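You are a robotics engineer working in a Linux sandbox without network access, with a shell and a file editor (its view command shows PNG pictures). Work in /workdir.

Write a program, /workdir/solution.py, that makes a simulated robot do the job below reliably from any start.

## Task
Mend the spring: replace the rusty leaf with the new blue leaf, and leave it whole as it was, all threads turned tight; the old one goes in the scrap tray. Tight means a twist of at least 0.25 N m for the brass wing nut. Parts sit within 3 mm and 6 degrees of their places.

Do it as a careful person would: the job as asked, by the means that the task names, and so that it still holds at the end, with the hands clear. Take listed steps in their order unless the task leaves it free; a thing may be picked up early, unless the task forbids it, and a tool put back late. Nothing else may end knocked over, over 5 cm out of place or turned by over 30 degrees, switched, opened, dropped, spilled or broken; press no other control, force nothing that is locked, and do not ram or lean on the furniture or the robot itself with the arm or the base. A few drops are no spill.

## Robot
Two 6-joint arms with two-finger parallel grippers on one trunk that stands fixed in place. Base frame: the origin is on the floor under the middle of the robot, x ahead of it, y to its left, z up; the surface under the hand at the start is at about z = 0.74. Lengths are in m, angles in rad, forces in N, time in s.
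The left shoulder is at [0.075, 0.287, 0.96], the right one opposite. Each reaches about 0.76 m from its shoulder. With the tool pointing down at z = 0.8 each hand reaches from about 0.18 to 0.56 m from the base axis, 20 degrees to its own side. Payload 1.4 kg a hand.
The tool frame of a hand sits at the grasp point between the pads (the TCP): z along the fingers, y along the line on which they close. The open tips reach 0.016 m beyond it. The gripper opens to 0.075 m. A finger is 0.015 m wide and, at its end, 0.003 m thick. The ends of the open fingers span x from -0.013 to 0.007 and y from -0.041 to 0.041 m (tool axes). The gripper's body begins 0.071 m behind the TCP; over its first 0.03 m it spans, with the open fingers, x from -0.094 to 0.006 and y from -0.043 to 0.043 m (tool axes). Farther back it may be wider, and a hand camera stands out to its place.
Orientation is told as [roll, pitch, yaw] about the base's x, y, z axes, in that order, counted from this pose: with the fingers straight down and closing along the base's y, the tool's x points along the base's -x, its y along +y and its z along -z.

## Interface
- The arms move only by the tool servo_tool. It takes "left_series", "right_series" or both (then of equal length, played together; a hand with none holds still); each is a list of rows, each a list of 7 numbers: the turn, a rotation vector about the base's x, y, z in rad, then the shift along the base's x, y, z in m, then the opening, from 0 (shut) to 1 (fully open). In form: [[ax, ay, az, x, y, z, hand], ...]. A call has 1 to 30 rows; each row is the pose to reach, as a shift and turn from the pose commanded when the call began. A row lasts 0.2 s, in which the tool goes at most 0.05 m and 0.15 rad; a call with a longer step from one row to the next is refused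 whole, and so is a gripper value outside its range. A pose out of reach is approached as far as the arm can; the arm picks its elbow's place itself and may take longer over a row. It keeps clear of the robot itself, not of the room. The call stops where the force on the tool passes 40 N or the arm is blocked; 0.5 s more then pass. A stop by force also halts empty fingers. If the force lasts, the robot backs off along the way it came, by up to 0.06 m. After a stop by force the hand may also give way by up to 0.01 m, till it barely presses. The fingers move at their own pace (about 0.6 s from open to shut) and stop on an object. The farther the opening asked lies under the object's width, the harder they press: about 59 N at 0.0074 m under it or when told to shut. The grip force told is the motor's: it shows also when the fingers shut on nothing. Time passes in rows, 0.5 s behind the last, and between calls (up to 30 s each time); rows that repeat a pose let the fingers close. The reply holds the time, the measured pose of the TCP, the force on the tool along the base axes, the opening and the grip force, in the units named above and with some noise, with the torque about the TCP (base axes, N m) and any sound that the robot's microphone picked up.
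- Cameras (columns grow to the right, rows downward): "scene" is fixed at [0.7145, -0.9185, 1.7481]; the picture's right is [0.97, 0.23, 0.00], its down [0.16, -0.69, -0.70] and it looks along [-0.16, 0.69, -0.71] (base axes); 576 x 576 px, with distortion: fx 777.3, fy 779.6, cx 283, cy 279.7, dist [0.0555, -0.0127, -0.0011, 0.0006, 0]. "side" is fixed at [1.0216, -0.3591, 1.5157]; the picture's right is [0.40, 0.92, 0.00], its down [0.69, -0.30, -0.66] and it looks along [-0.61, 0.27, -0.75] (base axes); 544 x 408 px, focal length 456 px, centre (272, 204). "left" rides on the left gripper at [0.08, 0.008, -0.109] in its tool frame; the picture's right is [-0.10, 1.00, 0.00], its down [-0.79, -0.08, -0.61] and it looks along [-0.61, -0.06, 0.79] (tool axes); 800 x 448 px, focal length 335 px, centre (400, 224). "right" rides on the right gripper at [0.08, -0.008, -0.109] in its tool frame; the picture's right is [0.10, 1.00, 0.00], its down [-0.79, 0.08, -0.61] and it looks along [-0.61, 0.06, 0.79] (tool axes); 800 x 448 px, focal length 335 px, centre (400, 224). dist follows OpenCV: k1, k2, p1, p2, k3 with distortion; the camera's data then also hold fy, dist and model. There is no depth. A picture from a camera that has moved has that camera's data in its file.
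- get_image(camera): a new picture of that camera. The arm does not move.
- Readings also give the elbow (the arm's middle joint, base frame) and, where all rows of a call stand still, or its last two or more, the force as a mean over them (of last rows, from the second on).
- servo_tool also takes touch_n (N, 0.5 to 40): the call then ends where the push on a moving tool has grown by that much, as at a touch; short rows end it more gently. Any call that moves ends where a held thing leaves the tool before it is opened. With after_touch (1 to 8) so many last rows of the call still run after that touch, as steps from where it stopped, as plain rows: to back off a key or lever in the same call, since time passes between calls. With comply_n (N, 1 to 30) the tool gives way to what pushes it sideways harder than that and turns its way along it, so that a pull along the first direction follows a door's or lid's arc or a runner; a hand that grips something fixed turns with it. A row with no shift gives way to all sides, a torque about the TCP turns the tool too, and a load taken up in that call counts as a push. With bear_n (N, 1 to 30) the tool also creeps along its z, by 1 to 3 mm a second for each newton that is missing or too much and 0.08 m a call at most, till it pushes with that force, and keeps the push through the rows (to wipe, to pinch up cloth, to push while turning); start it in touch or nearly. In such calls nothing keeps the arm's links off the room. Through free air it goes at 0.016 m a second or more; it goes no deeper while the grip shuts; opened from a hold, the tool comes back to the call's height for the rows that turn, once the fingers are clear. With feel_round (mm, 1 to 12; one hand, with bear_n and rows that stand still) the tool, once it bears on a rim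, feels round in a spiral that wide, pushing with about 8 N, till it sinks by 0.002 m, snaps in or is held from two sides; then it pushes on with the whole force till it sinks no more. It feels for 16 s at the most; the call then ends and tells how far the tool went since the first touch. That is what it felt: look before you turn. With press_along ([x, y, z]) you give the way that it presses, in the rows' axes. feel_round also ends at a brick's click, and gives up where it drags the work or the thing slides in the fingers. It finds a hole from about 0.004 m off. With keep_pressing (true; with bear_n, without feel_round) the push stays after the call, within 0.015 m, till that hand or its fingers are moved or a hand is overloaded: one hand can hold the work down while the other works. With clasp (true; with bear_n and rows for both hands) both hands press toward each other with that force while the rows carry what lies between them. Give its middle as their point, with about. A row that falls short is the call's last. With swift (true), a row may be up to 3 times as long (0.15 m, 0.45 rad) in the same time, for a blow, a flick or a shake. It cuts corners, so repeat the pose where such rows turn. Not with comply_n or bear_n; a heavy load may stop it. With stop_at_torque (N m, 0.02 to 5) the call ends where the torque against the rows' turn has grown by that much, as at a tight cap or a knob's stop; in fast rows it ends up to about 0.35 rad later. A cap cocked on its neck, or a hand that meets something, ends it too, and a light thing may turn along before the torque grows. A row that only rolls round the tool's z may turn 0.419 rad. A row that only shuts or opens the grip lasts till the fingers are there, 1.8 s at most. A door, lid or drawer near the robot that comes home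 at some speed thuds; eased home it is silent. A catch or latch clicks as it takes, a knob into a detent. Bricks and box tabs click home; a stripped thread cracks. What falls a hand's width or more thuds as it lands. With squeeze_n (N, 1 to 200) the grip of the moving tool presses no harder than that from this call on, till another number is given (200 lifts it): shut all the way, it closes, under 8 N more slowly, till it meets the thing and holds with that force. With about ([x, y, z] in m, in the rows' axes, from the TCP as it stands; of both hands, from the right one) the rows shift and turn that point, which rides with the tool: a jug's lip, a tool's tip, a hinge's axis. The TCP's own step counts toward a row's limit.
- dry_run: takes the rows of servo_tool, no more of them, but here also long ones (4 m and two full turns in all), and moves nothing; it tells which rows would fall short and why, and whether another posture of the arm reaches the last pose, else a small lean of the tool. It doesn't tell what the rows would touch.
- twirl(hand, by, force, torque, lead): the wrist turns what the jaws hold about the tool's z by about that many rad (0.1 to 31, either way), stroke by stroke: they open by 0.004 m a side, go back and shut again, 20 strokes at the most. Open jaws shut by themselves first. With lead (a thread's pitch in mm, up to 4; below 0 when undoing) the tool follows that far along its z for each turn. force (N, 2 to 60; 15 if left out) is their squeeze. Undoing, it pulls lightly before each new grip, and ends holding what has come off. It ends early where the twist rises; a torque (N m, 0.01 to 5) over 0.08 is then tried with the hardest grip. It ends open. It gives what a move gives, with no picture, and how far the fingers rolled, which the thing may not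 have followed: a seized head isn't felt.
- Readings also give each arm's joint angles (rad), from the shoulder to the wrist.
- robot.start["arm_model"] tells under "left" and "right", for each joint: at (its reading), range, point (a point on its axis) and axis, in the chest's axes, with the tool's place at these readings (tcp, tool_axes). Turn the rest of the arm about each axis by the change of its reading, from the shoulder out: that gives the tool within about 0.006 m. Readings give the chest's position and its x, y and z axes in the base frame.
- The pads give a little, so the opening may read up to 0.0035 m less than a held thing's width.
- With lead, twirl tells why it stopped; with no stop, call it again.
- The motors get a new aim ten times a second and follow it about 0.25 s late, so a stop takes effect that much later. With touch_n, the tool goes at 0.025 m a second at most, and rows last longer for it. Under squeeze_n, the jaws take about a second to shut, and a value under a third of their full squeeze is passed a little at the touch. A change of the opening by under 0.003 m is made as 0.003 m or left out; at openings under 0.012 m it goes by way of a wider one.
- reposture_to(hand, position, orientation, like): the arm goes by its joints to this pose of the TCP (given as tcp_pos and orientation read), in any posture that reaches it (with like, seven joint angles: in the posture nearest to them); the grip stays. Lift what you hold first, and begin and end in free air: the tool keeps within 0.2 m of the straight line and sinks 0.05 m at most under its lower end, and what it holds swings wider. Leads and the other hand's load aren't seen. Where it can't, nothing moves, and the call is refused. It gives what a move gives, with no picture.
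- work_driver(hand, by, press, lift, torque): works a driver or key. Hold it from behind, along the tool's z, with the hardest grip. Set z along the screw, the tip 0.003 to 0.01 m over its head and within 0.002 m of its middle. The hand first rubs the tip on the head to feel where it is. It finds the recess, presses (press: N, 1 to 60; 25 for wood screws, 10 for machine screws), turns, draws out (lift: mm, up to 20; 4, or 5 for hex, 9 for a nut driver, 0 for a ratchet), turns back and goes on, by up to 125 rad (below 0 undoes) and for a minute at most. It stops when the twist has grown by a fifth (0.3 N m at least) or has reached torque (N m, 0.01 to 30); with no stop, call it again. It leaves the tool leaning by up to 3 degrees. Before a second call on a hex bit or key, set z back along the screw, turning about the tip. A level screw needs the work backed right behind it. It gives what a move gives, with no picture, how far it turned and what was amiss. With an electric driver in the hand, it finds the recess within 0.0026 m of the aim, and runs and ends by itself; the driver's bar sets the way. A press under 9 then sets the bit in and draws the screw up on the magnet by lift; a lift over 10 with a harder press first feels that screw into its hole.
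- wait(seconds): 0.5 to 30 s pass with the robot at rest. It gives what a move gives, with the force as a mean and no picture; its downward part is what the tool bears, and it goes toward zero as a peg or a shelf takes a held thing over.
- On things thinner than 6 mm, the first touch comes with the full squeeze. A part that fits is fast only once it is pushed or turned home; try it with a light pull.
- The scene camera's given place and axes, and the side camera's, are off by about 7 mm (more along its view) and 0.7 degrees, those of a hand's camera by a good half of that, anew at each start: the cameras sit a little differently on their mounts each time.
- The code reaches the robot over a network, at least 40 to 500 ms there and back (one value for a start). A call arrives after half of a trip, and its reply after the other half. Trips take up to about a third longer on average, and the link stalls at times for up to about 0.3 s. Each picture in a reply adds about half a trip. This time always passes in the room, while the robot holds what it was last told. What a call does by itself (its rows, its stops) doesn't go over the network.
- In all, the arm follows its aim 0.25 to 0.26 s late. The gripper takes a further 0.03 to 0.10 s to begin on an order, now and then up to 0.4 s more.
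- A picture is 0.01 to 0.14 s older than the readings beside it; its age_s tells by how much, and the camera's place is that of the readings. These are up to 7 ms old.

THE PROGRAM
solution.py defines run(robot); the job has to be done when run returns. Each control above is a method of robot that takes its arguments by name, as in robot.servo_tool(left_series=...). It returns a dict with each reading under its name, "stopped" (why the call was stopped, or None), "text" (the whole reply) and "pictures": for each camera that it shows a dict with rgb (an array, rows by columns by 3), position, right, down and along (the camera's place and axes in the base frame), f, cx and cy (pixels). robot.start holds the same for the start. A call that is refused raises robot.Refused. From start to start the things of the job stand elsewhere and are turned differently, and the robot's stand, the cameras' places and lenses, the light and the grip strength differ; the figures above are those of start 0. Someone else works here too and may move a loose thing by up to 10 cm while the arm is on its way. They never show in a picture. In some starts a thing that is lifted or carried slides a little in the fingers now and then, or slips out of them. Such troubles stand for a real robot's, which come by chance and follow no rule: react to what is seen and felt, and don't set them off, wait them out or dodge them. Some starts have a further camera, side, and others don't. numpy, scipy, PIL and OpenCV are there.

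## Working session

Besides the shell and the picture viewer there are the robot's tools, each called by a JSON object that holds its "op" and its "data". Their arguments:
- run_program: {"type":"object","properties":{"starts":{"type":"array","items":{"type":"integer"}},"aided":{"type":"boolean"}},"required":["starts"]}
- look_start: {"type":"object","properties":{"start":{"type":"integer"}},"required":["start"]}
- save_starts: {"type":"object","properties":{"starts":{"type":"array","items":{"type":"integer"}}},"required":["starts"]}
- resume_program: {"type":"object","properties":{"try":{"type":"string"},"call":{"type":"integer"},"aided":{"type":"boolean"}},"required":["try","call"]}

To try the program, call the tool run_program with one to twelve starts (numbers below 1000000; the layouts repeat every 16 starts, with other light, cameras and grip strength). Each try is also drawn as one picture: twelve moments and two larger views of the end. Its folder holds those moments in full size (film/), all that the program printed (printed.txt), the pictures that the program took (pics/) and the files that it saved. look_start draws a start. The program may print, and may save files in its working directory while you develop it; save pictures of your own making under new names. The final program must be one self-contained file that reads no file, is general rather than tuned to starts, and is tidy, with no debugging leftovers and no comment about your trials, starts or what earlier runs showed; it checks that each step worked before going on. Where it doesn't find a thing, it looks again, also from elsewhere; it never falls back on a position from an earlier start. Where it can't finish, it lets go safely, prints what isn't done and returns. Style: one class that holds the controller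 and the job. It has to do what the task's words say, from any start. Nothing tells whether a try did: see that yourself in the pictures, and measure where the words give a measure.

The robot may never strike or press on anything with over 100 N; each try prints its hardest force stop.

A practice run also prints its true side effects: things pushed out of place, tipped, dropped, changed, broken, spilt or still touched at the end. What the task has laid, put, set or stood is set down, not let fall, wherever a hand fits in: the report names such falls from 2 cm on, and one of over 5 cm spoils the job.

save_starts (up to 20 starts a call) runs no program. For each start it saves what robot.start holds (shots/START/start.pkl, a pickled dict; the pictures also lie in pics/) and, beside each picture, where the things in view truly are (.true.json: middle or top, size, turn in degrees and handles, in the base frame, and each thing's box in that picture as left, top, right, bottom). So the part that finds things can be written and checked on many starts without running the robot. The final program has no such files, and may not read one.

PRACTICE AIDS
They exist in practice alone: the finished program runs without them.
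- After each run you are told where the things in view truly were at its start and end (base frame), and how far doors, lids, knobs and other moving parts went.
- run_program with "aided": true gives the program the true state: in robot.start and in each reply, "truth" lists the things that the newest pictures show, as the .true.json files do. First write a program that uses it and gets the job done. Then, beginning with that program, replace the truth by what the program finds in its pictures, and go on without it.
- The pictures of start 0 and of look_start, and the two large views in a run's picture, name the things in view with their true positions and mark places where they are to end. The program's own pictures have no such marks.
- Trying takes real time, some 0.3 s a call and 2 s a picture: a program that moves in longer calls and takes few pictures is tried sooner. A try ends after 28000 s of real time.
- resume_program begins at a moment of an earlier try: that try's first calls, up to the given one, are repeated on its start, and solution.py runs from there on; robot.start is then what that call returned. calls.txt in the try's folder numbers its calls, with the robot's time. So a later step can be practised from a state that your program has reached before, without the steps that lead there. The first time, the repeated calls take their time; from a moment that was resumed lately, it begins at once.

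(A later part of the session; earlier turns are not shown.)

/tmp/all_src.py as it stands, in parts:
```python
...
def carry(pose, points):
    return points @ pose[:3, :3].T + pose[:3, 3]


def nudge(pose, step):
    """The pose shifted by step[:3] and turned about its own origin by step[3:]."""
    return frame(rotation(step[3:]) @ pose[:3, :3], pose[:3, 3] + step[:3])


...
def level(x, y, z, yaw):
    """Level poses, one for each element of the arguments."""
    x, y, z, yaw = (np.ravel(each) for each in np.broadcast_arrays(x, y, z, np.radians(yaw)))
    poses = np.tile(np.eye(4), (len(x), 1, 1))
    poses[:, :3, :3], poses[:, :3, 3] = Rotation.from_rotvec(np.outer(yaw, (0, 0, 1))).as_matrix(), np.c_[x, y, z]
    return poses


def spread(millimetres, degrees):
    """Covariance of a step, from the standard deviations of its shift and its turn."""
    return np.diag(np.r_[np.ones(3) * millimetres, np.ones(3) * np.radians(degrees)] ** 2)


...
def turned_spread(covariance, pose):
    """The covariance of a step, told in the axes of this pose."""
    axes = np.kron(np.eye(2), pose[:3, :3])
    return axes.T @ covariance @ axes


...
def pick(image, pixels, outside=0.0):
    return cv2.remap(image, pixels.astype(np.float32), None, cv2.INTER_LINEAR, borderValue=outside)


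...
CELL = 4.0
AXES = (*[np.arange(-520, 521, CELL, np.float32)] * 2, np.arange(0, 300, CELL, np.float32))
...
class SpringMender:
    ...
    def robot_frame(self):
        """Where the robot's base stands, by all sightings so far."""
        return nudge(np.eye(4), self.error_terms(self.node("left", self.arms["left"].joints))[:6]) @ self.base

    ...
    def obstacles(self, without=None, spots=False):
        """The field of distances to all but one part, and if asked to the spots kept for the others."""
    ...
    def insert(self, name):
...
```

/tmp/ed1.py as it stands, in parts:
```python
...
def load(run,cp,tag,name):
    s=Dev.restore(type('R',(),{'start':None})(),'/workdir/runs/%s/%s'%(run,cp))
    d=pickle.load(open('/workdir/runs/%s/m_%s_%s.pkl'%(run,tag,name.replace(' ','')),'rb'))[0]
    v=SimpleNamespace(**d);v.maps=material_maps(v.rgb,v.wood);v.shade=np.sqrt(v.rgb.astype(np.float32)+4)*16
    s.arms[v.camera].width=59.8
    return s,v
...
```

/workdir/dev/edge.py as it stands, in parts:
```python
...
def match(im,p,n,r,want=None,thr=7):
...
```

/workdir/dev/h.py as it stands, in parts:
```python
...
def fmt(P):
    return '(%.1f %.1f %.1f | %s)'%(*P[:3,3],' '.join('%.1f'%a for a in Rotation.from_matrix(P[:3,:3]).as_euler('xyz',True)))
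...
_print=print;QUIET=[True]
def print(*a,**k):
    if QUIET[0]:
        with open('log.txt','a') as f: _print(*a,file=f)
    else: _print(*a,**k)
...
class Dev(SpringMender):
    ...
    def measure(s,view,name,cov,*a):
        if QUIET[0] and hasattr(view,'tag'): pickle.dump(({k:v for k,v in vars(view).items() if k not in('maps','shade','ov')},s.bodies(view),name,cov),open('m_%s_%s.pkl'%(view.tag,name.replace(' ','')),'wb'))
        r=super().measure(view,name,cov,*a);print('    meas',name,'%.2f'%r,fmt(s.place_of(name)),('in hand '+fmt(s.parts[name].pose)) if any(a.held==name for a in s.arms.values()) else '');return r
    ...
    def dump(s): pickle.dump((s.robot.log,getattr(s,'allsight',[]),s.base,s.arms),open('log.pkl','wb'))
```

View /workdir/view/a.png

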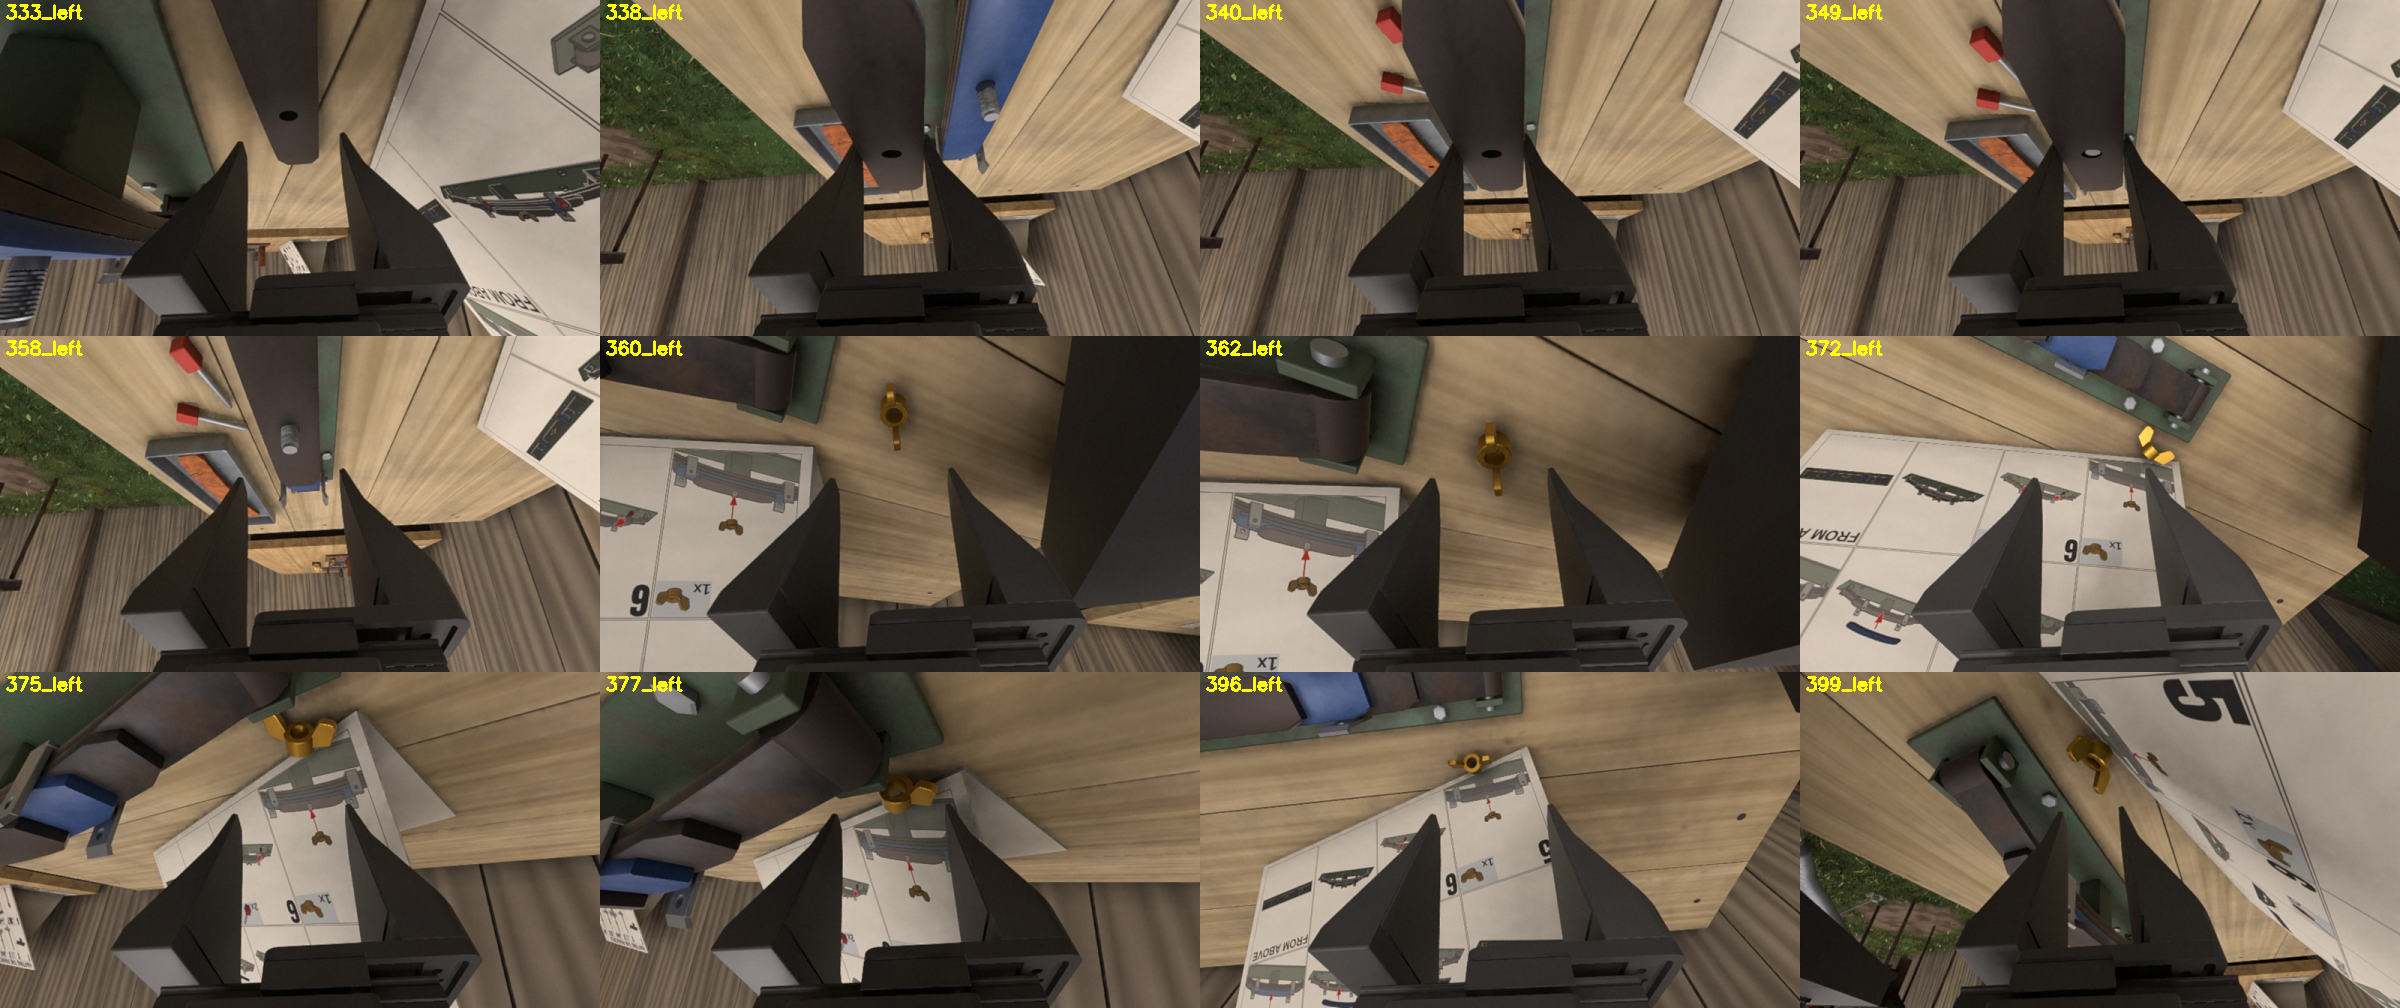

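```bash
cd /workdir; cat src/b_vis.py
```

```text
# ---------------------------------------------------------------- pictures

def log_colours(rgb):
    """Red and blue against green, and brightness, all as logarithms."""
    logs = np.log(cv2.GaussianBlur(rgb.astype(np.float32), (0, 0), 0.8) + 8)
    return np.dstack([logs[..., 0] - logs[..., 1], logs[..., 2] - logs[..., 1], logs.mean(2)])


def table_colour(view):
    """The colour that a camera gives to the yellowest bright stuff where the table must be."""
    x, y = np.meshgrid(np.arange(280, 650, 4), np.arange(-300, 300, 4))
    colours = pick(log_colours(view.rgb), project(view, carry(inv(view.told), np.dstack([x, y, 0 * x + TABLE_HEIGHT]))))
    colours = colours[colours[..., 2] >= min(4.5, np.percentile(colours[..., 2], 80))]
    return np.median(colours[colours[:, 1] <= np.percentile(colours[:, 1], 40)], 0)


def material_maps(rgb, wood):
    """For each material, how likely each pixel shows it; colours count from that of the table."""
    colours = log_colours(rgb)
    alike = colours[(np.abs(colours - wood) < (0.07, 0.09, 0.45)).all(2)]
    colours -= np.median(alike, 0) if len(alike) > 5000 else wood
    odds = np.array([(1 + (((colours - mean) / sigma) ** 2).sum(2) / 6) ** -4.5 / sigma.prod()
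                     for mean, sigma in COLOURS])
    odds /= odds.sum(0) + 0.5
    sunken = cv2.morphologyEx(colours[..., 2], cv2.MORPH_BLACKHAT, np.ones((23, 23)))
    return np.array([*odds, 1 - odds[WOOD], np.clip(2 * sunken - 0.2, 0, 1)])


def read_picture(picture, wood=None):
    """A picture free of distortion, with its lens and the camera's pose in the base frame."""
    rgb, focal = picture["rgb"], np.array([picture["f"], picture.get("fy", picture["f"])])
    centre = np.array([picture["cx"], picture["cy"]]) - 0.5
    if "dist" in picture:
        matrix = np.array([[focal[0], 0, centre[0]], [0, focal[1], centre[1]], [0, 0, 1]])
        rgb = cv2.undistort(np.ascontiguousarray(rgb), matrix, np.array(picture["dist"], float))
    axes = Rotation.from_matrix(np.array([picture[key] for key in ("right", "down", "along")]).T)
    view = SimpleNamespace(rgb=rgb, focal=focal, centre=centre, size=np.array(rgb.shape[1::-1]),
                           shade=np.sqrt(rgb.astype(np.float32) + 4) * 16,
                           told=frame(axes.as_matrix(), np.array(picture["position"]) * 1000))
    view.wood = table_colour(view) if wood is None else wood
    view.maps = material_maps(rgb, view.wood)
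    return view


def project(view, points):
    return points[..., :2] / np.maximum(points[..., 2:], 1) * view.focal + view.centre


def rays_through(view, pixels):
    return np.c_[(pixels - view.centre) / view.focal, np.ones(len(pixels))]


def pick(image, pixels, outside=0.0):
    return cv2.remap(image, pixels.astype(np.float32), None, cv2.INTER_LINEAR, borderValue=outside)


def cast(bodies, rays):
    """What each ray from the camera meets first among the bodies {name: (solid, pose)}."""
    hit = SimpleNamespace(depth=np.full(len(rays), np.inf), body=np.full(len(rays), "", object),
                          material=np.full(len(rays), WOOD), normal=np.zeros((len(rays), 3)))
    for name, (shape, pose) in bodies.items():
        corners = carry(pose, shape.corners)
        flat = corners[:, :2] / np.maximum(corners[:, 2:], 1e-3)
        some = np.flatnonzero(((rays[:, :2] >= flat.min(0)) & (rays[:, :2] <= flat.max(0))).all(1))
        if not len(some):
            continue
        normals = shape.normals @ pose[:3, :3].T
        slopes = (rays[some] @ normals.T).astype(np.float32)
        slopes[np.abs(slopes) < 1e-9] = 1e-9
        depths = (shape.offsets + normals @ pose[:3, 3]).astype(np.float32) / slopes
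        entries = np.where(slopes < 0, depths, -1e9)
        enter = np.maximum.reduceat(entries, shape.first, 1)
        leave = np.minimum.reduceat(np.where(slopes > 0, depths, 1e9), shape.first, 1)
        enter = np.where((enter < leave) & (enter > 0), enter, np.inf)
        closer = enter.min(1) < hit.depth[some]
        some, enter, entries = some[closer], enter[closer], entries[closer]
        face = np.where(shape.piece == enter.argmin(1)[:, None], entries, -2e9).argmax(1)
        hit.depth[some], hit.body[some] = enter.min(1), name
        hit.material[some], hit.normal[some] = shape.materials[face], normals[face]
    return hit


def outline(view, bodies, names, spacing=4.0):
    """Points on the edges of the named bodies that show in the picture, and the way across them."""
    starts, ends = [], []
    for shape, pose in (bodies[name] for name in names):
        front = shape.normals @ inv(pose)[:3, 3] > shape.offsets
        i, j, left, right = shape.edges.T
        sharp = (shape.normals[left] * shape.normals[right]).sum(1) < 0.75
        corners = carry(pose, shape.corners)
        shown = (front[left] != front[right]) | (front[left] & sharp)
        shown &= (corners[i, 2] > 5) & (corners[j, 2] > 5)
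        starts.append(corners[i[shown]])
        ends.append(corners[j[shown]])
    starts, ends = np.vstack(starts), np.vstack(ends)
    along = project(view, ends) - project(view, starts)
    counts = np.minimum(np.round(norm(along, axis=1) / spacing), 300).astype(int)
    edge = np.repeat(np.arange(len(counts)), counts)
    share = (np.arange(len(edge)) - np.repeat(np.cumsum(counts) - counts, counts) + 0.5) / counts[edge]
    points = starts[edge] + (ends - starts)[edge] * share[:, None]
    pixels = project(view, points)
    across = along[edge] @ [[0, 1], [-1, 0]] / norm(along[edge], axis=1)[:, None]
    keep = ((pixels > 5) & (pixels < view.size - 6)).all(1)
    keep[keep] = cast(bodies, rays_through(view, pixels[keep])).depth > points[keep, 2] - 0.7
    points, pixels, across = points[keep], pixels[keep], across[keep]
    a, b, far_a, far_b = (cast(bodies, rays_through(view, pixels + step * across)) for step in (-1.3, 1.3, -3.5, 3.5))
    crease = (a.material != WOOD) & ((a.normal * b.normal).sum(1) < 0.75)
    crease &= (far_a.material == a.material) & (far_b.material == a.material)
    keep = np.where(a.material == b.material, crease, True)
    if "gripper" in names:
        keep &= a.material != b.material
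    else:
        keep &= ~np.any([(side.material == FINGER) & (side.depth < points[:, 2] + 3) for side in (far_a, far_b)], 0)
    across[b.depth < a.depth] *= -1
    return points[keep], across[keep]


def find_edges(view, pixels, across, reach):
    """How far across each point the picture's nearest clear edge lies, and how strong it is."""
    steps = np.arange(-reach - 1, reach + 1.01, 0.5)
    line = pixels[:, None] + steps[:, None] * across[:, None]
    along = (across @ [[0, 1], [-1, 0]])[:, None]
    shades = sum(pick(view.shade, np.clip(line + side * along, 0, view.size - 1)) for side in (-1, 0, 1)) / 3
    slope, steps = norm(shades[:, 4:] - shades[:, :-4], axis=2), steps[2:-2]
    peaks = (slope[:, 1:-1] >= slope[:, :-2]) & (slope[:, 1:-1] > slope[:, 2:])
    merit = peaks * np.sqrt(slope[:, 1:-1]) * np.exp(-0.5 * (steps[1:-1] / (0.7 * reach)) ** 2)
    best, rows = merit.argmax(1) + 1, np.arange(len(pixels))
    before, peak, after = (slope[rows, best + k] for k in (-1, 0, 1))
    offsets = steps[best] + 0.25 * (before - after) / np.minimum(before - 2 * peak + after, -1e-6)
    found = merit.max(1) > 0
    return offsets * found, peak * found


def probes(view, bodies, names):
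    """Points beside the named bodies' edges, by (material, whether it should show there)."""
    points, across = outline(view, bodies, names, 3.0)
    pixels = project(view, points)
    own = cast(bodies, rays_through(view, pixels - 1.3 * across)).material
    rays = rays_through(view, np.vstack([pixels + step * across for step in (-6, -2.5, 2.5, 6)]))
    hit, depth = cast(bodies, rays), np.tile(points[:, 2], 4)
    inside = np.isin(hit.body, names)
    material = np.where(inside, hit.material, np.tile(own, 4))
    usable = (inside | ((hit.depth > depth) & (hit.material != material))) & ~np.isin(material, (WOOD, FINGER))
    inside |= material == HOLE
    points = rays * np.where(inside & (material != HOLE), hit.depth, depth)[:, None]
    groups = {}
    for key in sorted(set(zip(material[usable], inside[usable]))):
        members = points[usable & (material == key[0]) & (inside == key[1])]
        groups[key] = members[np.linspace(0, len(members) - 1, min(len(members), 50)).astype(int)]
    return groups


def cover(view, bodies):
    """The pixels behind which the bodies lie."""
    mask = np.zeros(view.size[::-1], np.uint8)
    for shape, pose in bodies:
        for corners in shape.hulls:
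            corners = carry(pose, corners)
            points = np.linspace(corners[:, None], corners, 2 if corners[:, 2].min() > 20 else 30).reshape(-1, 3)
            if (points[:, 2] > 20).any():
                cv2.fillConvexPoly(mask, cv2.convexHull(project(view, points[points[:, 2] > 20]).astype(np.int32)), 1)
    return cv2.dilate(mask, np.ones((5, 5))) > 0


def search(view, groups, anchor, covariance, hidden):
    """The step of the anchor frame that best lays the probes on their materials, and their score."""
    random = np.random.default_rng(0)
    local = {key: carry(inv(anchor), points).astype(np.float32) for key, points in groups.items()}
    total = sum(map(len, local.values()))

    def places(steps, points):
        axes = (anchor[:3, :3] @ Rotation.from_rotvec(steps[:, 3:]).as_matrix()).astype(np.float32)
        return project(view, points @ axes.transpose(0, 2, 1) + carry(anchor, steps[:, :3])[:, None].astype(np.float32))

    mean, cloud = np.zeros(6), covariance
    scatter = places(random.multivariate_normal(mean, cloud, 50), np.vstack(list(local.values()))).std(0).mean()
    maps = {material: np.where(hidden, 0.3, view.maps[material]).astype(np.float32) for material, _ in local}
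    for blur in (blur for blur in (9, 6, 4, 3, 2, 1.5, 1, 0.7) if blur <= max(1, scatter)):
        steps = random.multivariate_normal(mean, cloud, 3000 if cloud is covariance else 800)
        blurred = {material: cv2.GaussianBlur(image, (0, 0), blur) for material, image in maps.items()}
        scores = 0
        for (material, inside), points in local.items():
            shown = pick(blurred[material], places(steps, points), 0.3)
            scores = scores + (shown if inside else 1 - shown).sum(1) / total
        best = np.argsort(0.001 * ((steps @ inv(covariance)) * steps).sum(1) - scores)[:40]
        mean, cloud = steps[best[:15]].mean(0), 1.3 * np.cov(steps[best].T) + 1e-4 * covariance
    return mean, scores[best[0]]


def fit(view, bodies, names, anchor, covariance, riders=()):
    """Fit the named bodies to the picture by moving the anchor frame, which the riders follow too.

    All poses are in the camera's frame; the covariance is that of a step in the anchor's own axes.
    """
    result = SimpleNamespace(step=np.zeros(6), score=0.0, agreement=0.0, points=np.zeros((0, 3)))

    def moved():
        motion = anchor @ nudge(np.eye(4), result.step) @ inv(anchor)
        return {name: (shape, motion @ pose if name in (*names, *riders) else pose)
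                for name, (shape, pose) in bodies.items()}

    if len(outline(view, bodies, names)[0]) < 15:
        return result
    hidden = cover(view, [bodies[name] for name in bodies if name == "gripper" and name not in names])
    groups = probes(view, bodies, names)
    for (_, inside), points in groups.items():
        if inside:
            for pixel in project(view, points).astype(int):
                cv2.circle(hidden.view(np.uint8), tuple(map(int, pixel)), 6, 0, -1)
    if groups:
        result.step, result.score = search(view, groups, anchor, covariance, hidden)
    for reach in (4, 3, 2, 2):
        points, across = outline(view, moved(), names, 4.0 if "stand" in names else 2.5)
        if len(points) < 15:
            result.agreement = 0.0
            return result
        offsets, strengths = find_edges(view, project(view, points), across, reach)
        pull = view.focal[0] / points[:, 2:] * np.c_[across, -(across * points[:, :2]).sum(1) / points[:, 2]]
        arms = points - carry(anchor, result.step[:3])
        slopes = np.c_[pull @ anchor[:3, :3], np.cross(arms, pull) @ anchor[:3, :3]]
        misfit = offsets
        for _ in range(4):
            weights = np.clip(strengths / 25, 0, 1) ** 2 / (1 + (misfit / (0.25 * reach)) ** 2)
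            weights *= 4 * min(1.0, 100 / max(weights.sum(), 1))
            # Blur moves all edges a little inward or outward, which must not be taken for distance.
            shares = weights / (weights.sum() + 5)
            centred = slopes - shares @ slopes
            result.information = centred.T @ (slopes * weights[:, None])
            change = np.linalg.solve(result.information + inv(covariance),
                                     centred.T @ (weights * offsets) - inv(covariance) @ result.step)
            misfit = offsets - shares @ offsets - centred @ change
        result.step = gap(np.eye(4), nudge(nudge(np.eye(4), result.step), change))
        result.points = points
        result.agreement = np.mean((np.abs(misfit) < 0.8) & (strengths > 10))
    return result


def plan_view(view, image, middle, half_size, cell, height, outside=0.0):
    """The image as it lies on a level plane, on a square grid of cells round the middle."""
    steps = np.arange(-half_size, half_size + cell / 2, cell)
    x, y = np.meshgrid(middle[0] + steps, middle[1] + steps)
    points = carry(inv(view.pose), np.dstack([x, y, x * 0 + height]))
    steep = view.pose[2, 3] - height > 0.35 * norm(points, axis=2)
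    return np.where(steep & (points[..., 2] > 1), pick(image, project(view, points), outside), np.float32(outside))


def spot(view, bodies, middle, radius, covers=(), others=(), barred=lambda x, y: 0):
    """Where on the table the bodies match the picture best: their level pose and its score.

    Both the covers, which hide the table, and the other bodies, which account for their own colours,
    are given in the camera's frame. barred tells which places don't count.
    """
    hidden = cover(view, covers)
    size = max(norm(carry(pose, shape.corners)[:, :2], axis=1).max() for shape, pose in bodies.values())
    cell = np.clip(size / 40, 1.5, 4.0)
    count, margin = int(size / cell) + 5, int(radius / cell)
    steps = np.arange(-count, count + 1) * cell
    x, y = np.meshgrid(steps, steps)
    above = shift(z=5000) @ turn("x", 180)
    hit = cast({name: (shape, inv(above) @ pose) for name, (shape, pose) in bodies.items()},
               np.c_[x.ravel() / 5000, -y.ravel() / 5000, np.ones(x.size)])
    layers = []
    for material in set(hit.material) - {WOOD, PLAIN}:
        inside = (hit.material == material).reshape(x.shape).astype(np.uint8)
        if inside.sum() * cell ** 2 < 150:
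            continue
        ring = cv2.dilate(inside, np.ones((7, 7))) - inside
        explained = cover(view, [(shape, pose) for shape, pose in others if material in shape.materials])
        image = np.where(hidden, 0.1, view.maps[material] * ~explained - 0.4 * view.maps[WOOD]).astype(np.float32)
        height = 5000 - np.median(hit.depth[hit.material == material])
        layers.append((np.float32(inside / inside.sum() - 0.6 * ring / ring.sum()),
                       plan_view(view, image, middle, (count + margin) * cell, cell, height, 0.1)))
    right, down = np.meshgrid(*[np.arange(-margin, margin + 1) * cell] * 2)
    handicap = 0.05 * np.hypot(right, down) / radius + barred(middle[0] + right, middle[1] + down)
    best = (-np.inf, None)
    for yaw in range(0, 360, 4):
        spin = cv2.getRotationMatrix2D((count, count), -yaw, 1)
        scores = sum(cv2.matchTemplate(plane, cv2.warpAffine(pattern, spin, x.shape), cv2.TM_CCORR)
                     for pattern, plane in layers) / len(layers) - handicap
        row, column = np.unravel_index(scores.argmax(), scores.shape)
        if scores[row, column] > best[0]:
            place = shift(middle[0] + right[row, column], middle[1] + down[row, column])
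            best = (scores[row, column], place @ turn("z", yaw))
    return best[1], best[0]
```

```bash
cd /workdir; cat src/a_geo.py
```

```text
"""Mend a leaf spring: swap its rusty leaf for the blue one.

Lengths are in millimetres. Poses are 4 x 4 matrices in the frame of the spring's stand: x runs
along the spring, y from the pins' heads to their tips, z up from the table. The hand cameras
measure where the hands truly are by fitting a model of the spring to their pictures.
"""
from functools import partial, reduce
from itertools import product
from types import SimpleNamespace

import cv2
import numpy as np
from numpy.linalg import inv, norm
from scipy import ndimage
from scipy.spatial.transform import Rotation

HANDS = ("left", "right")
TABLE_HEIGHT = 740.0
FULL_OPENING = 75.0

# Materials, with the mean and spread of their colours (see material_maps). PLAIN is anything but wood,
# and HOLE is a small patch that is darker than all round it.
WOOD, GREEN, DARK, STEEL, RED, BRASS, RUST, BLUE, PLAIN, HOLE, FINGER = range(11)
COLOURS = np.array([
    [(0.00, 0.01, -0.06), (0.035, 0.05, 0.22)],
    [(-0.22, 0.09, -0.72), (0.06, 0.05, 0.29)],
    [(-0.02, 0.19, -0.86), (0.045, 0.045, 0.28)],
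    [(-0.12, 0.25, -0.20), (0.06, 0.06, 0.33)],
    [(0.87, 0.12, -0.67), (0.17, 0.09, 0.39)],
    [(0.19, -0.65, -0.85), (0.09, 0.22, 0.50)],
    [(0.37, -0.18, -0.58), (0.07, 0.07, 0.26)],
    [(-0.38, 0.62, -0.47), (0.09, 0.09, 0.28)]], np.float32)

CLIP_X = 108.0
BOLT_TOP = 106.0
LEAF_THICKNESS = 8.0
LEAF_HALF_WIDTH = 17.3
PIN_HOLE_Z = 84.5
PIN_MOUTH_Y = -91.0
PIN_HOME_Y = -41.2
TRAY_FLOOR = 4.0
TRAY_RIM = 25.0
NUT_HUB = (0.0, 0.0, 4.0)
NUT_PITCH = 1.5
NUT_MIDWAY = 96.0
NUT_TIGHT = 0.6
DRAG_LIFT = 7.0
DRAG_PLAY = 10.0
LEAF_BITE = 5.7
AIMS = np.array([(0, 0), (1, 0), (-1, 0), (0, 1), (0, -1)]) * 1.3
DOWN, INWARD = np.array([(0, 0, -1.0), (0, 1.0, 0)])


# ---------------------------------------------------------------- poses

def frame(rotation=np.eye(3), position=(0, 0, 0)):
    pose = np.eye(4)
    pose[:3, :3], pose[:3, 3] = rotation, position
    return pose


def rotation(vector):
    return cv2.Rodrigues(np.array(vector, float))[0]


def rotation_vector(matrix):
    return Rotation.from_matrix(matrix).as_rotvec()


def shift(x=0.0, y=0.0, z=0.0):
    return frame(position=(x, y, z))


def turn(axis, degrees):
    return frame(rotation(np.eye(3)["xyz".index(axis)] * np.radians(degrees)))


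def carry(pose, points):
    return points @ pose[:3, :3].T + pose[:3, 3]


def nudge(pose, step):
    """The pose shifted by step[:3] and turned about its own origin by step[3:]."""
    return frame(rotation(step[3:]) @ pose[:3, :3], pose[:3, 3] + step[:3])


def gap(start, goal):
    """The step that nudges start into goal."""
    return np.r_[goal[:3, 3] - start[:3, 3], rotation_vector(goal[:3, :3] @ start[:3, :3].T)]


def near(pose, other, millimetres, degrees):
    step = gap(pose, other)
    return norm(step[:3]) < millimetres and norm(step[3:]) < np.radians(degrees)


def heading(pose):
    return np.degrees(np.arctan2(pose[1, 0], pose[0, 0]))


def level(x, y, z, yaw):
    """Level poses, one for each element of the arguments."""
    x, y, z, yaw = (np.ravel(each) for each in np.broadcast_arrays(x, y, z, np.radians(yaw)))
    poses = np.tile(np.eye(4), (len(x), 1, 1))
    poses[:, :3, :3], poses[:, :3, 3] = Rotation.from_rotvec(np.outer(yaw, (0, 0, 1))).as_matrix(), np.c_[x, y, z]
    return poses


def spread(millimetres, degrees):
    """Covariance of a step, from the standard deviations of its shift and its turn."""
    return np.diag(np.r_[np.ones(3) * millimetres, np.ones(3) * np.radians(degrees)] ** 2)


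def grip(position, yaw, lean):
    """A tool pose. At yaw 0 the jaws close along y and a lean points the fingers toward +x."""
    return shift(*position) @ turn("z", yaw) @ turn("y", 180 - lean)


def turned_spread(covariance, pose):
    """The covariance of a step, told in the axes of this pose."""
    axes = np.kron(np.eye(2), pose[:3, :3])
    return axes.T @ covariance @ axes


def pinch(point, yaw, lean, tilt=0.0):
    """The grip that has the lowest corner of the fingertips level with the point, and their middle over it."""
    tips = grip((0, 0, 4.1 * abs(np.sin(np.radians(lean)))), 0, lean) @ shift(-2.4, 0, -15.6)
    return shift(*point) @ turn("z", yaw) @ turn("x", tilt) @ tips


# ---------------------------------------------------------------- shapes

def prism(polygon, low, high, axis=2):
    return np.array([np.insert(np.array(polygon, float), axis, end, 1) for end in (low, high)])


def box(x0, x1, y0, y1, z0, z1):
    return prism([(x0, y0), (x1, y0), (x1, y1), (x0, y1)], z0, z1)


def rod(radius, low, high, axis=2, sides=12):
    angles = (np.arange(sides) + 0.5) * 2 * np.pi / sides
    return prism(radius * np.c_[np.cos(angles), np.sin(angles)], low, high, axis)


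def solid(pieces):
    """Corners, face planes and edges of a body made of convex (material, two rings) pieces."""
    corners, normals, offsets, materials, first, edges = [], [], [], [], [], []
    for material, rings in pieces:
        count, corner, face = rings.shape[1], len(corners), len(normals)
        middle = rings.mean((0, 1))
        sides = [rings[[0, 0, 1, 1], [i, (i + 1) % count, (i + 1) % count, i]] for i in range(count)]
        for polygon in [*rings, *sides]:
            spokes = polygon - polygon.mean(0)
            normal = np.cross(spokes, np.roll(spokes, -1, 0)).sum(0)
            normal *= np.sign(normal @ (polygon.mean(0) - middle)) / norm(normal)
            normals.append(normal)
            offsets.append(normal @ polygon.mean(0))
            materials.append(material)
        for i in range(count):
            j = (i + 1) % count
            edges += [(corner + i, corner + j, face, face + 2 + i),
                      (corner + count + i, corner + count + j, face + 1, face + 2 + i),
                      (corner + j, corner + count + j, face + 2 + i, face + 2 + j)]
        first.append(face)
        corners += list(rings.reshape(-1, 3))
    points = [np.linspace(corners[i], corners[j], int(norm(corners[j] - corners[i]) / 12) + 2) for i, j, _, _ in edges]
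    return SimpleNamespace(
        hulls=[rings.reshape(-1, 3) for _, rings in pieces], points=np.unique(np.vstack(points).round(), axis=0),
        corners=np.array(corners), normals=np.array(normals), offsets=np.array(offsets),
        materials=np.array(materials), first=np.array(first), edges=np.array(edges),
        piece=np.searchsorted(first, np.arange(len(normals)), "right") - 1)


def leaf_pieces(half_length, material, top=0.0, tip_width=11.1):
    """An arched leaf, with the middle of its upper face at the height top."""
    stations = np.r_[np.linspace(23.5, half_length - 14, int(half_length / 32) + 1), half_length]
    rings = []
    for x in np.r_[-stations[::-1], stations]:
        width = tip_width if abs(x) == half_length else LEAF_HALF_WIDTH
        run = abs(x) - 23.5
        z = top - run ** 2 / 1070 + 2.65 * (run / 200) ** 3
        rings.append([(x, -width, z), (x, width, z),
                      (x, width, z - LEAF_THICKNESS), (x, -width, z - LEAF_THICKNESS)])
    return [(material, np.array(rings[i:i + 2])) for i in range(len(rings) - 1)]


def leaf_solid(half_length, material):
    """A loose leaf: its flat middle is cut into wedges round the bolt hole."""
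    pieces, hole = leaf_pieces(half_length, material), rod(5.7, 0, 1)[0, :, :2]
    rim = np.clip(8 * hole, (-23.5, -LEAF_HALF_WIDTH), (23.5, LEAF_HALF_WIDTH))
    del pieces[len(pieces) // 2]
    leaf = solid(pieces + [(material, prism([hole[i - 1], rim[i - 1], rim[i], hole[i]], -LEAF_THICKNESS, 0))
                           for i in range(len(hole))])
    leaf.materials[leaf.first[len(pieces):] + 5] = HOLE
    return leaf


def stand_solid():
    """The base plate with the bolt, the clips and the two leaves that stay on it."""
    pieces = [(GREEN, box(-255, 255, -40, 40, 0, 4)), (GREEN, box(-21.8, 21.8, -14.2, 14.2, 4, 60)),
              (STEEL, rod(4.1, 68, BOLT_TOP))]
    for x in (1, -1):
        pieces.append((STEEL, rod(5.6, -25.9, 25.9, 1) + [222.6 * x, 0, 20.5]))
        for y in (1, -1):
            flare = [(18.3, 88.8), (21.1, 88.8), (23.6, 97), (20.8, 97)]
            pieces += [(material, rings * [x, y, 1]) for material, rings in (
                (STEEL, rod(6.5, 4, 11.2, sides=6) + [170, 29.2, 0]),
                (GREEN, box(210, 235.2, 20.1, 25.7, 4, 31.5)),
                (STEEL, box(CLIP_X - 11, CLIP_X + 11, 18.3, 21.1, 48.6, 88.8)),
                (STEEL, prism(flare, CLIP_X - 11, CLIP_X + 11, 0)))]
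    return solid(pieces + leaf_pieces(224.4, DARK, 68, LEAF_HALF_WIDTH) + leaf_pieces(165, DARK, 76))


def pin_solid():
    """A pin along y, with the outer end of its head at the origin."""
    point = np.array([rod(2.7, 66, 70, 1)[0], rod(1.5, 66, 70, 1)[1]])
    return solid([(RED, box(-6.8, 6.8, 0, 20, -6.8, 6.8)), (STEEL, rod(2.7, 20, 66, 1)), (STEEL, point)])


def nut_solid():
    wing = prism([(11.3, 4.3), (23.9, 9.6), (23.9, 23.5), (21.4, 24.8), (15, 24.8), (8.7, 12.8)], -2.3, 2.3, 1)
    return solid([(BRASS, rod(10.4, 0, 12.4, sides=20)), (BRASS, wing), (BRASS, wing * [-1, 1, 1])])


def tipped(shape, tilt, roll=0.0):
    """The pose in which a body touches the table when it is tilted so far."""
    pose = turn("x", tilt) @ turn("z", roll)
    return shift(z=-carry(pose, shape.corners)[:, 2].min()) @ pose


def tray_solid():
    walls = [(PLAIN, wall * [side, side, 1]) for side in (1, -1)
             for wall in (box(152, 155, -50, 50, 0, TRAY_RIM), box(-155, 155, 47, 50, 0, TRAY_RIM))]
    return solid([(STEEL, box(-152, 152, -47, 47, 0, TRAY_FLOOR)), *walls])


def trunk_solid():
    """The slab that carries the arms, and the arms' feet, in the base frame."""
    return solid([(PLAIN, box(-80, 163, -428, 428, 798, 860))]
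                 + [(PLAIN, rod(48, 860, 1000, sides=8) + [60, y, 0]) for y in (300, -300)])


def hand_points(hand, opening):
    """Points on the outside of a whole hand, with its camera and wrist, in the tool frame."""
    finger = np.array([box(-1.7, 6.5, 0, 3.5, 15.6, 0)[0], box(-75, 6.5, 0, 27, -62, 0)[0]]) + [0, opening / 2, 0]
    camera = box(70, 102, -6, 22, -135, -100) * [1, 1 if hand == "left" else -1, 1]
    return solid([(FINGER, rings) for rings in (
        finger, finger * [1, -1, 1], camera, box(0, 70, -5, 5, -128, -118), box(-76, -12, -32, 32, -230, -101),
        box(-94, 6, -43, 43, -101, -70), box(-94, 6, -14, 14, -71, -70))]).points


def gripper_solid(hand, opening):
    """The fingers and their rail in the tool frame."""
    mirror = 1 if hand == "left" else -1
    levels = (15.6, 2, -6.5, -35, -50.6, -61.7)
    backs = (-1.7, -12.9, -21.5, -46.5, -64.1, -74.9)
    insides = (0, -0.4, 0.2, 1.8, 3.4, 4.2)
    pieces = [box(-80, -1.8, -38.1, 38.1, -100, -70.2),
              (box(-60, 5.2, -35.3, 24.7, -70.1, -63.2) + [0, opening / 2, 0]) * [1, mirror, 1]]
    for side, ridge, bevel, outsides in ((-1, 0.4, 0.5, (3.5, 6.1, 6.7, 18.1, 25, 26.6)),
                                         (1, -0.8, 3.0, (3.2, 5.8, 8.6, 20.4, 26.7, 26.9))):
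        rings = [[(6.5, inside, z), (6.5, outside - (0.5 if z > 0 else bevel), z),
                  (6.0 if z > 0 else ridge, outside, z), (back, inside + 0.2, z), (back, inside, z)]
                 for z, back, inside, outside in zip(levels, backs, insides, outsides)]
        rings = (np.array(rings) + [0, opening / 2, 0]) * [1, side * mirror, 1]
        pieces += [rings[i:i + 2] for i in range(len(rings) - 1)]
    return solid([(FINGER, rings) for rings in pieces])
```

```bash
cd /workdir; grep -h "truly, at the end" -r runs/070_start1204/*.txt | head -2 | cut -c1-400; cat dev/ed.py; cat > /tmp/p1.py <<'E'
import sys; sys.path.insert(0,'/tmp')
from ed1 import *
from h import _print
from scipy.optimize import linprog
s,v=load('070_start1204','cp_r246.pkl','248_left','blue leaf')
t=time.time();f=s.obstacles('blue leaf');_print(time.time()-t, len(s.parts['blue leaf'].shape.points))
_print(fmt(v.pose), fmt(inv(s.robot_frame())))
E
python3 /tmp/p1.py; for r in 058 061 070; do for d in runs/${r}_start*; do echo -n "$d: "; grep -c "DROP" $d/log.txt; done; done | tr '\n' ' '
```

```text
def sub(f,*pairs):
    p='/workdir/src/'+f;s=open(p).read()
    for a,b in zip(pairs[::2],pairs[1::2]):
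        assert s.count(a)==1,(s.count(a),a)
        s=s.replace(a,b)
    open(p,'w').write(s)
0.05070042610168457 204
(-77.6 30.7 313.4 | 151.8 1.3 -125.7) (439.7 230.3 739.8 | 0.1 0.2 -44.4)
runs/058_start800: 3 runs/058_start801: 3 runs/058_start802: 3 runs/058_start803: 3 runs/058_start804: 3 runs/058_start805: 3 runs/058_start806: 3 runs/058_start807: 3 runs/058_start808: 3 runs/058_start809: 3 runs/058_start810: 3 runs/058_start811: 3 runs/061_start1004: 3 runs/061_start1005: 3 runs/061_start1006: 1 runs/061_start1007: 3 runs/061_start1008: 3 runs/061_start1009: 3 runs/061_start1010: 3 runs/061_start1011: 3 runs/061_start1012: 3 runs/061_start1013: 3 runs/061_start1014: 3 runs/061_start1015: 2 runs/070_start1200: 3 runs/070_start1201: 3 runs/070_start1202: 3 runs/070_start1203: 3 runs/070_start1204: 3 runs/070_start1205: 3 runs/070_start1206: 3 runs/070_start1207: 3 runs/070_start1208: 3 runs/070_start1209: 3 runs/070_start1210: 3 runs/070_start1211: 3 
```

```bash
cd /workdir; cat > /tmp/cases.py <<'E'
import re,glob,os,pickle
C=[]
for d in sorted(glob.glob('/workdir/runs/0[4-7]*_start*')):
    if not os.path.exists(d+'/log.txt'): continue
    L=open(d+'/log.txt').read().split('\n')
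    cps=sorted(int(re.findall(r'cp_r(\d+)',f)[0]) for f in glob.glob(d+'/cp_r*.pkl'))
    held=None
    for i,l in enumerate(L):
        m=re.match(r'  #(\d+) DROP (\w+ leaf)',l)
        if not m: continue
        n,name=int(m[1]),m[2];cp=[c for c in cps if c>n]
        if not cp: continue
        cp=cp[0];tags=[];meas={};width=None
        for l2 in L[i+1:]:
            m=re.match(r'    fit (\d+_\w+) '+name,l2)
            if m and int(m[1].split('_')[0])>cp:
                if m[1] not in tags: tags.append(m[1])
            m=re.match(r'    meas '+name+r' ([\d.]+) \((.*)\) $',l2)
            if m and tags and float(m[1])>0: meas.setdefault(tags[-1],[]).append((float(m[1]),[float(x) for x in m[2].replace('|','').split()]))
            m=re.match(r'  #(\d+) open \w+ 0 -> ([\d.]+)',l2)
            if m and int(m[1])>cp and tags: width=float(m[2]);break
        tags=[t for t in tags if os.path.exists(d+'/m_%s_%s.pkl'%(t,name.replace(' ','')))]
        if tags:
            last=[t for t in tags if t in meas]
            C.append((os.path.basename(d),cp,name,tags,max(meas[last[-1]]) if last else None,width))
pickle.dump(C,open('/tmp/cases.pkl','wb'))
for c in C:
    if c[4] is None or abs(c[4][1][4])>2.5 or (abs(c[4][1][3])%180>4 and abs(c[4][1][3])%180<176) or c[5] is None or abs(c[5]-35)>2: print(c[0],c[1],c[2][:5],len(c[3]),c[4],c[5])
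print(len(C))
E
python3 /tmp/cases.py
```

```text
040_start307 192 rusty 2 (0.83, [0.2, -2.0, 105.6, 6.2, -0.3, -0.4]) 35.0
040_start312 240 blue  10 (0.55, [15.3, -61.9, 17.7, 0.2, -0.4, -1.8]) 0.0
058_start807 203 short 2 (0.81, [-3.8, -0.3, 112.1, -3.0, -12.6, 4.5]) 34.6
058_start809 36 blue  2 (0.68, [-83.4, -87.0, 17.7, 0.1, -0.1, -7.9]) 12.9
061_start1005 26 blue  2 (0.69, [-172.4, -147.6, 17.7, -0.0, -0.3, -29.9]) 13.0
061_start1010 26 blue  2 (0.79, [-46.6, -111.4, 17.7, -0.1, -0.0, -177.5]) 12.9
061_start1010 215 rusty 3 (0.48, [1.9, -4.5, 107.9, 0.5, -8.0, -1.5]) 35.0
061_start1013 206 short 2 (0.79, [-3.1, -0.1, 111.4, -0.5, -13.5, 5.1]) 34.6
061_start1013 238 rusty 2 (0.83, [-6.0, 0.1, 111.6, 0.9, -12.8, -0.2]) 34.6
061_start1013 250 rusty 5 (0.79, [20.7, 125.6, -2.2, 143.2, 4.8, 167.7]) 34.9
061_start1014 249 short 2 (0.83, [-1.8, 0.2, 110.5, -0.1, -13.6, 3.5]) 34.8
061_start1015 228 rusty 5 (0.59, [-25.0, 132.5, 10.1, 60.1, -3.2, 3.1]) 35.0
061_start1015 444 blue  38 (0.61, [1.0, -2.6, 82.8, -0.0, -0.5, -179.7]) None
070_start1204 246 blue  5 (0.51, [-35.4, 37.6, 90.5, 88.8, -0.5, -53.6]) 0.0
070_start1205 285 short 4 (0.64, [-4.8, -57.0, 17.1, 9.7, -0.5, -0.7]) 34.5
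070_start1205 305 short 4 (0.81, [-67.4, -63.4, 18.6, -1.4, -3.6, 15.2]) 35.4
070_start1207 219 rusty 7 (0.74, [-7.9, -15.2, 93.4, 90.2, -0.1, 2.1]) 7.8
070_start1208 211 short 2 (0.9, [-2.1, 0.0, 112.4, -0.3, -13.9, -0.9]) 34.8
64
```

```bash
cd /workdir; cat > /tmp/p2.py <<'E'
import sys; sys.path.insert(0,'/tmp')
from ed1 import *
from h import _print
from scipy.optimize import linprog
def propped(self, name, pose, ceiling):
    heights = (AXES[2] * (AXES[2] < ceiling) * (self.obstacles(name) < 2)).max(2)
    points = carry(pose, self.parts[name].shape.points)
    lifts = pick(ndimage.maximum_filter(heights, 3), (points[None, :, 1::-1] - AXES[0][0]) / CELL)[0] - points[:, 2]
    arms = points - points.mean(0)
    lift, roll, pitch = linprog((1, 0, 0), -np.c_[np.ones(len(arms)), arms[:, 1], -arms[:, 0]], -lifts, bounds=(None, None)).x
    return nudge(pose, np.array([0, 0, lift, *np.arctan((roll, pitch)), 0]))
if __name__=='__main__':
  s,v=load('070_start1204','cp_r246.pkl','248_left','blue leaf')
  p=s.parts['blue leaf']
  for xy in ((-37,20),(-50,40),(-60,55),(-70,70),(-80,85)):
    for lie in p.lies[:2]:
        t=time.time();P=propped(s,'blue leaf',level(*xy,0,-55)[0]@lie['rest'],110);vars(p).update(lie,pose=P)
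        _print(xy,fmt(P),'%.2f'%(time.time()-t),end=' ')
        for tag in ('248_left','251_left','253_left','266_left','275_left'):
            v=load('070_start1204','cp_r246.pkl',tag,'blue leaf')[1];p.pose=P
            m=s.measure(v,'blue leaf',turned_spread(spread((6,6,4),(5,4,5)),p.rest));_print('\n     ',tag,'%.2f'%m,fmt(p.pose),end='') if m else 0
        _print()
E
python3 /tmp/p2.py
```

```text
(-37, 20) (-37.0 20.0 90.6 | 7.8 -29.8 -57.1) 0.09 
      248_left 0.81 (-35.2 17.2 81.9 | 11.1 -21.7 -55.2)
      251_left 0.42 (-40.5 23.8 86.1 | 15.1 -23.4 -77.8)
      266_left 0.39 (-30.6 28.2 88.2 | 19.3 -22.2 -85.8)
(-37, 20) (-37.0 20.0 80.9 | 177.1 -36.4 -54.0) 0.08 
      248_left 0.85 (-35.9 18.3 78.1 | -177.3 -27.3 -55.9)
(-50, 40) (-50.0 40.0 80.3 | 22.0 -23.0 -59.5) 0.09 
      248_left 0.59 (-44.8 31.2 74.7 | 11.2 -19.9 -55.0)
      251_left 0.36 (-56.9 37.9 75.3 | 9.9 -24.3 -66.5)
      266_left 0.41 (-58.8 32.7 75.7 | 6.7 -25.4 -62.3)
(-50, 40) (-50.0 40.0 66.3 | -167.3 -30.5 -58.5) 0.06 
      248_left 0.57 (-40.2 25.9 68.3 | -175.8 -28.0 -56.2)
      251_left 0.48 (-46.6 53.5 64.3 | -166.3 -21.5 -74.8)
      275_left 0.38 (-56.6 46.1 59.3 | 170.5 -24.4 -62.1)
(-60, 55) (-60.0 55.0 77.1 | 24.2 -21.2 -59.6) 0.07 
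(-60, 55) (-60.0 55.0 61.2 | -167.6 -28.6 -58.2) 0.12 
      248_left 0.51 (-58.2 52.1 53.4 | -177.5 -25.2 -56.0)
      275_left 0.36 (-72.7 43.5 59.0 | 174.7 -22.9 -58.3)
(-70, 70) (-70.0 70.0 72.6 | 28.0 -18.0 -59.5) 0.08 
      253_left 0.32 (-83.4 85.1 56.8 | 28.6 -19.8 -55.8)
      266_left 0.31 (-67.0 64.2 62.1 | 13.1 -25.8 -71.7)
      275_left 0.32 (-90.4 73.5 66.1 | 13.9 -22.3 -53.8)
(-70, 70) (-70.0 70.0 52.7 | -165.5 -24.9 -58.2) 0.07 
      248_left 0.70 (-83.1 88.2 37.7 | -178.5 -20.8 -55.9)
      251_left 0.48 (-70.7 72.6 48.8 | -170.2 -23.4 -56.8)
      253_left 0.46 (-78.0 80.2 45.1 | -179.2 -27.4 -53.8)
(-80, 85) (-80.0 85.0 85.1 | 43.4 -7.8 -58.1) 0.06 
      248_left 0.33 (-87.3 81.8 74.0 | 48.5 -17.1 -55.0)
(-80, 85) (-80.0 85.0 50.0 | -172.2 -21.0 -56.5) 0.07 
      248_left 0.73 (-83.2 88.3 37.7 | -178.8 -20.3 -55.8)
      251_left 0.41 (-93.8 69.2 47.0 | 169.6 -18.1 -54.3)
      253_left 0.79 (-84.5 87.2 38.3 | 170.4 -23.4 -54.6)
      266_left 0.46 (-78.5 99.6 39.4 | 177.1 -20.8 -51.9)
      275_left 0.43 (-83.7 84.4 42.4 | 170.5 -19.7 -55.0)
```

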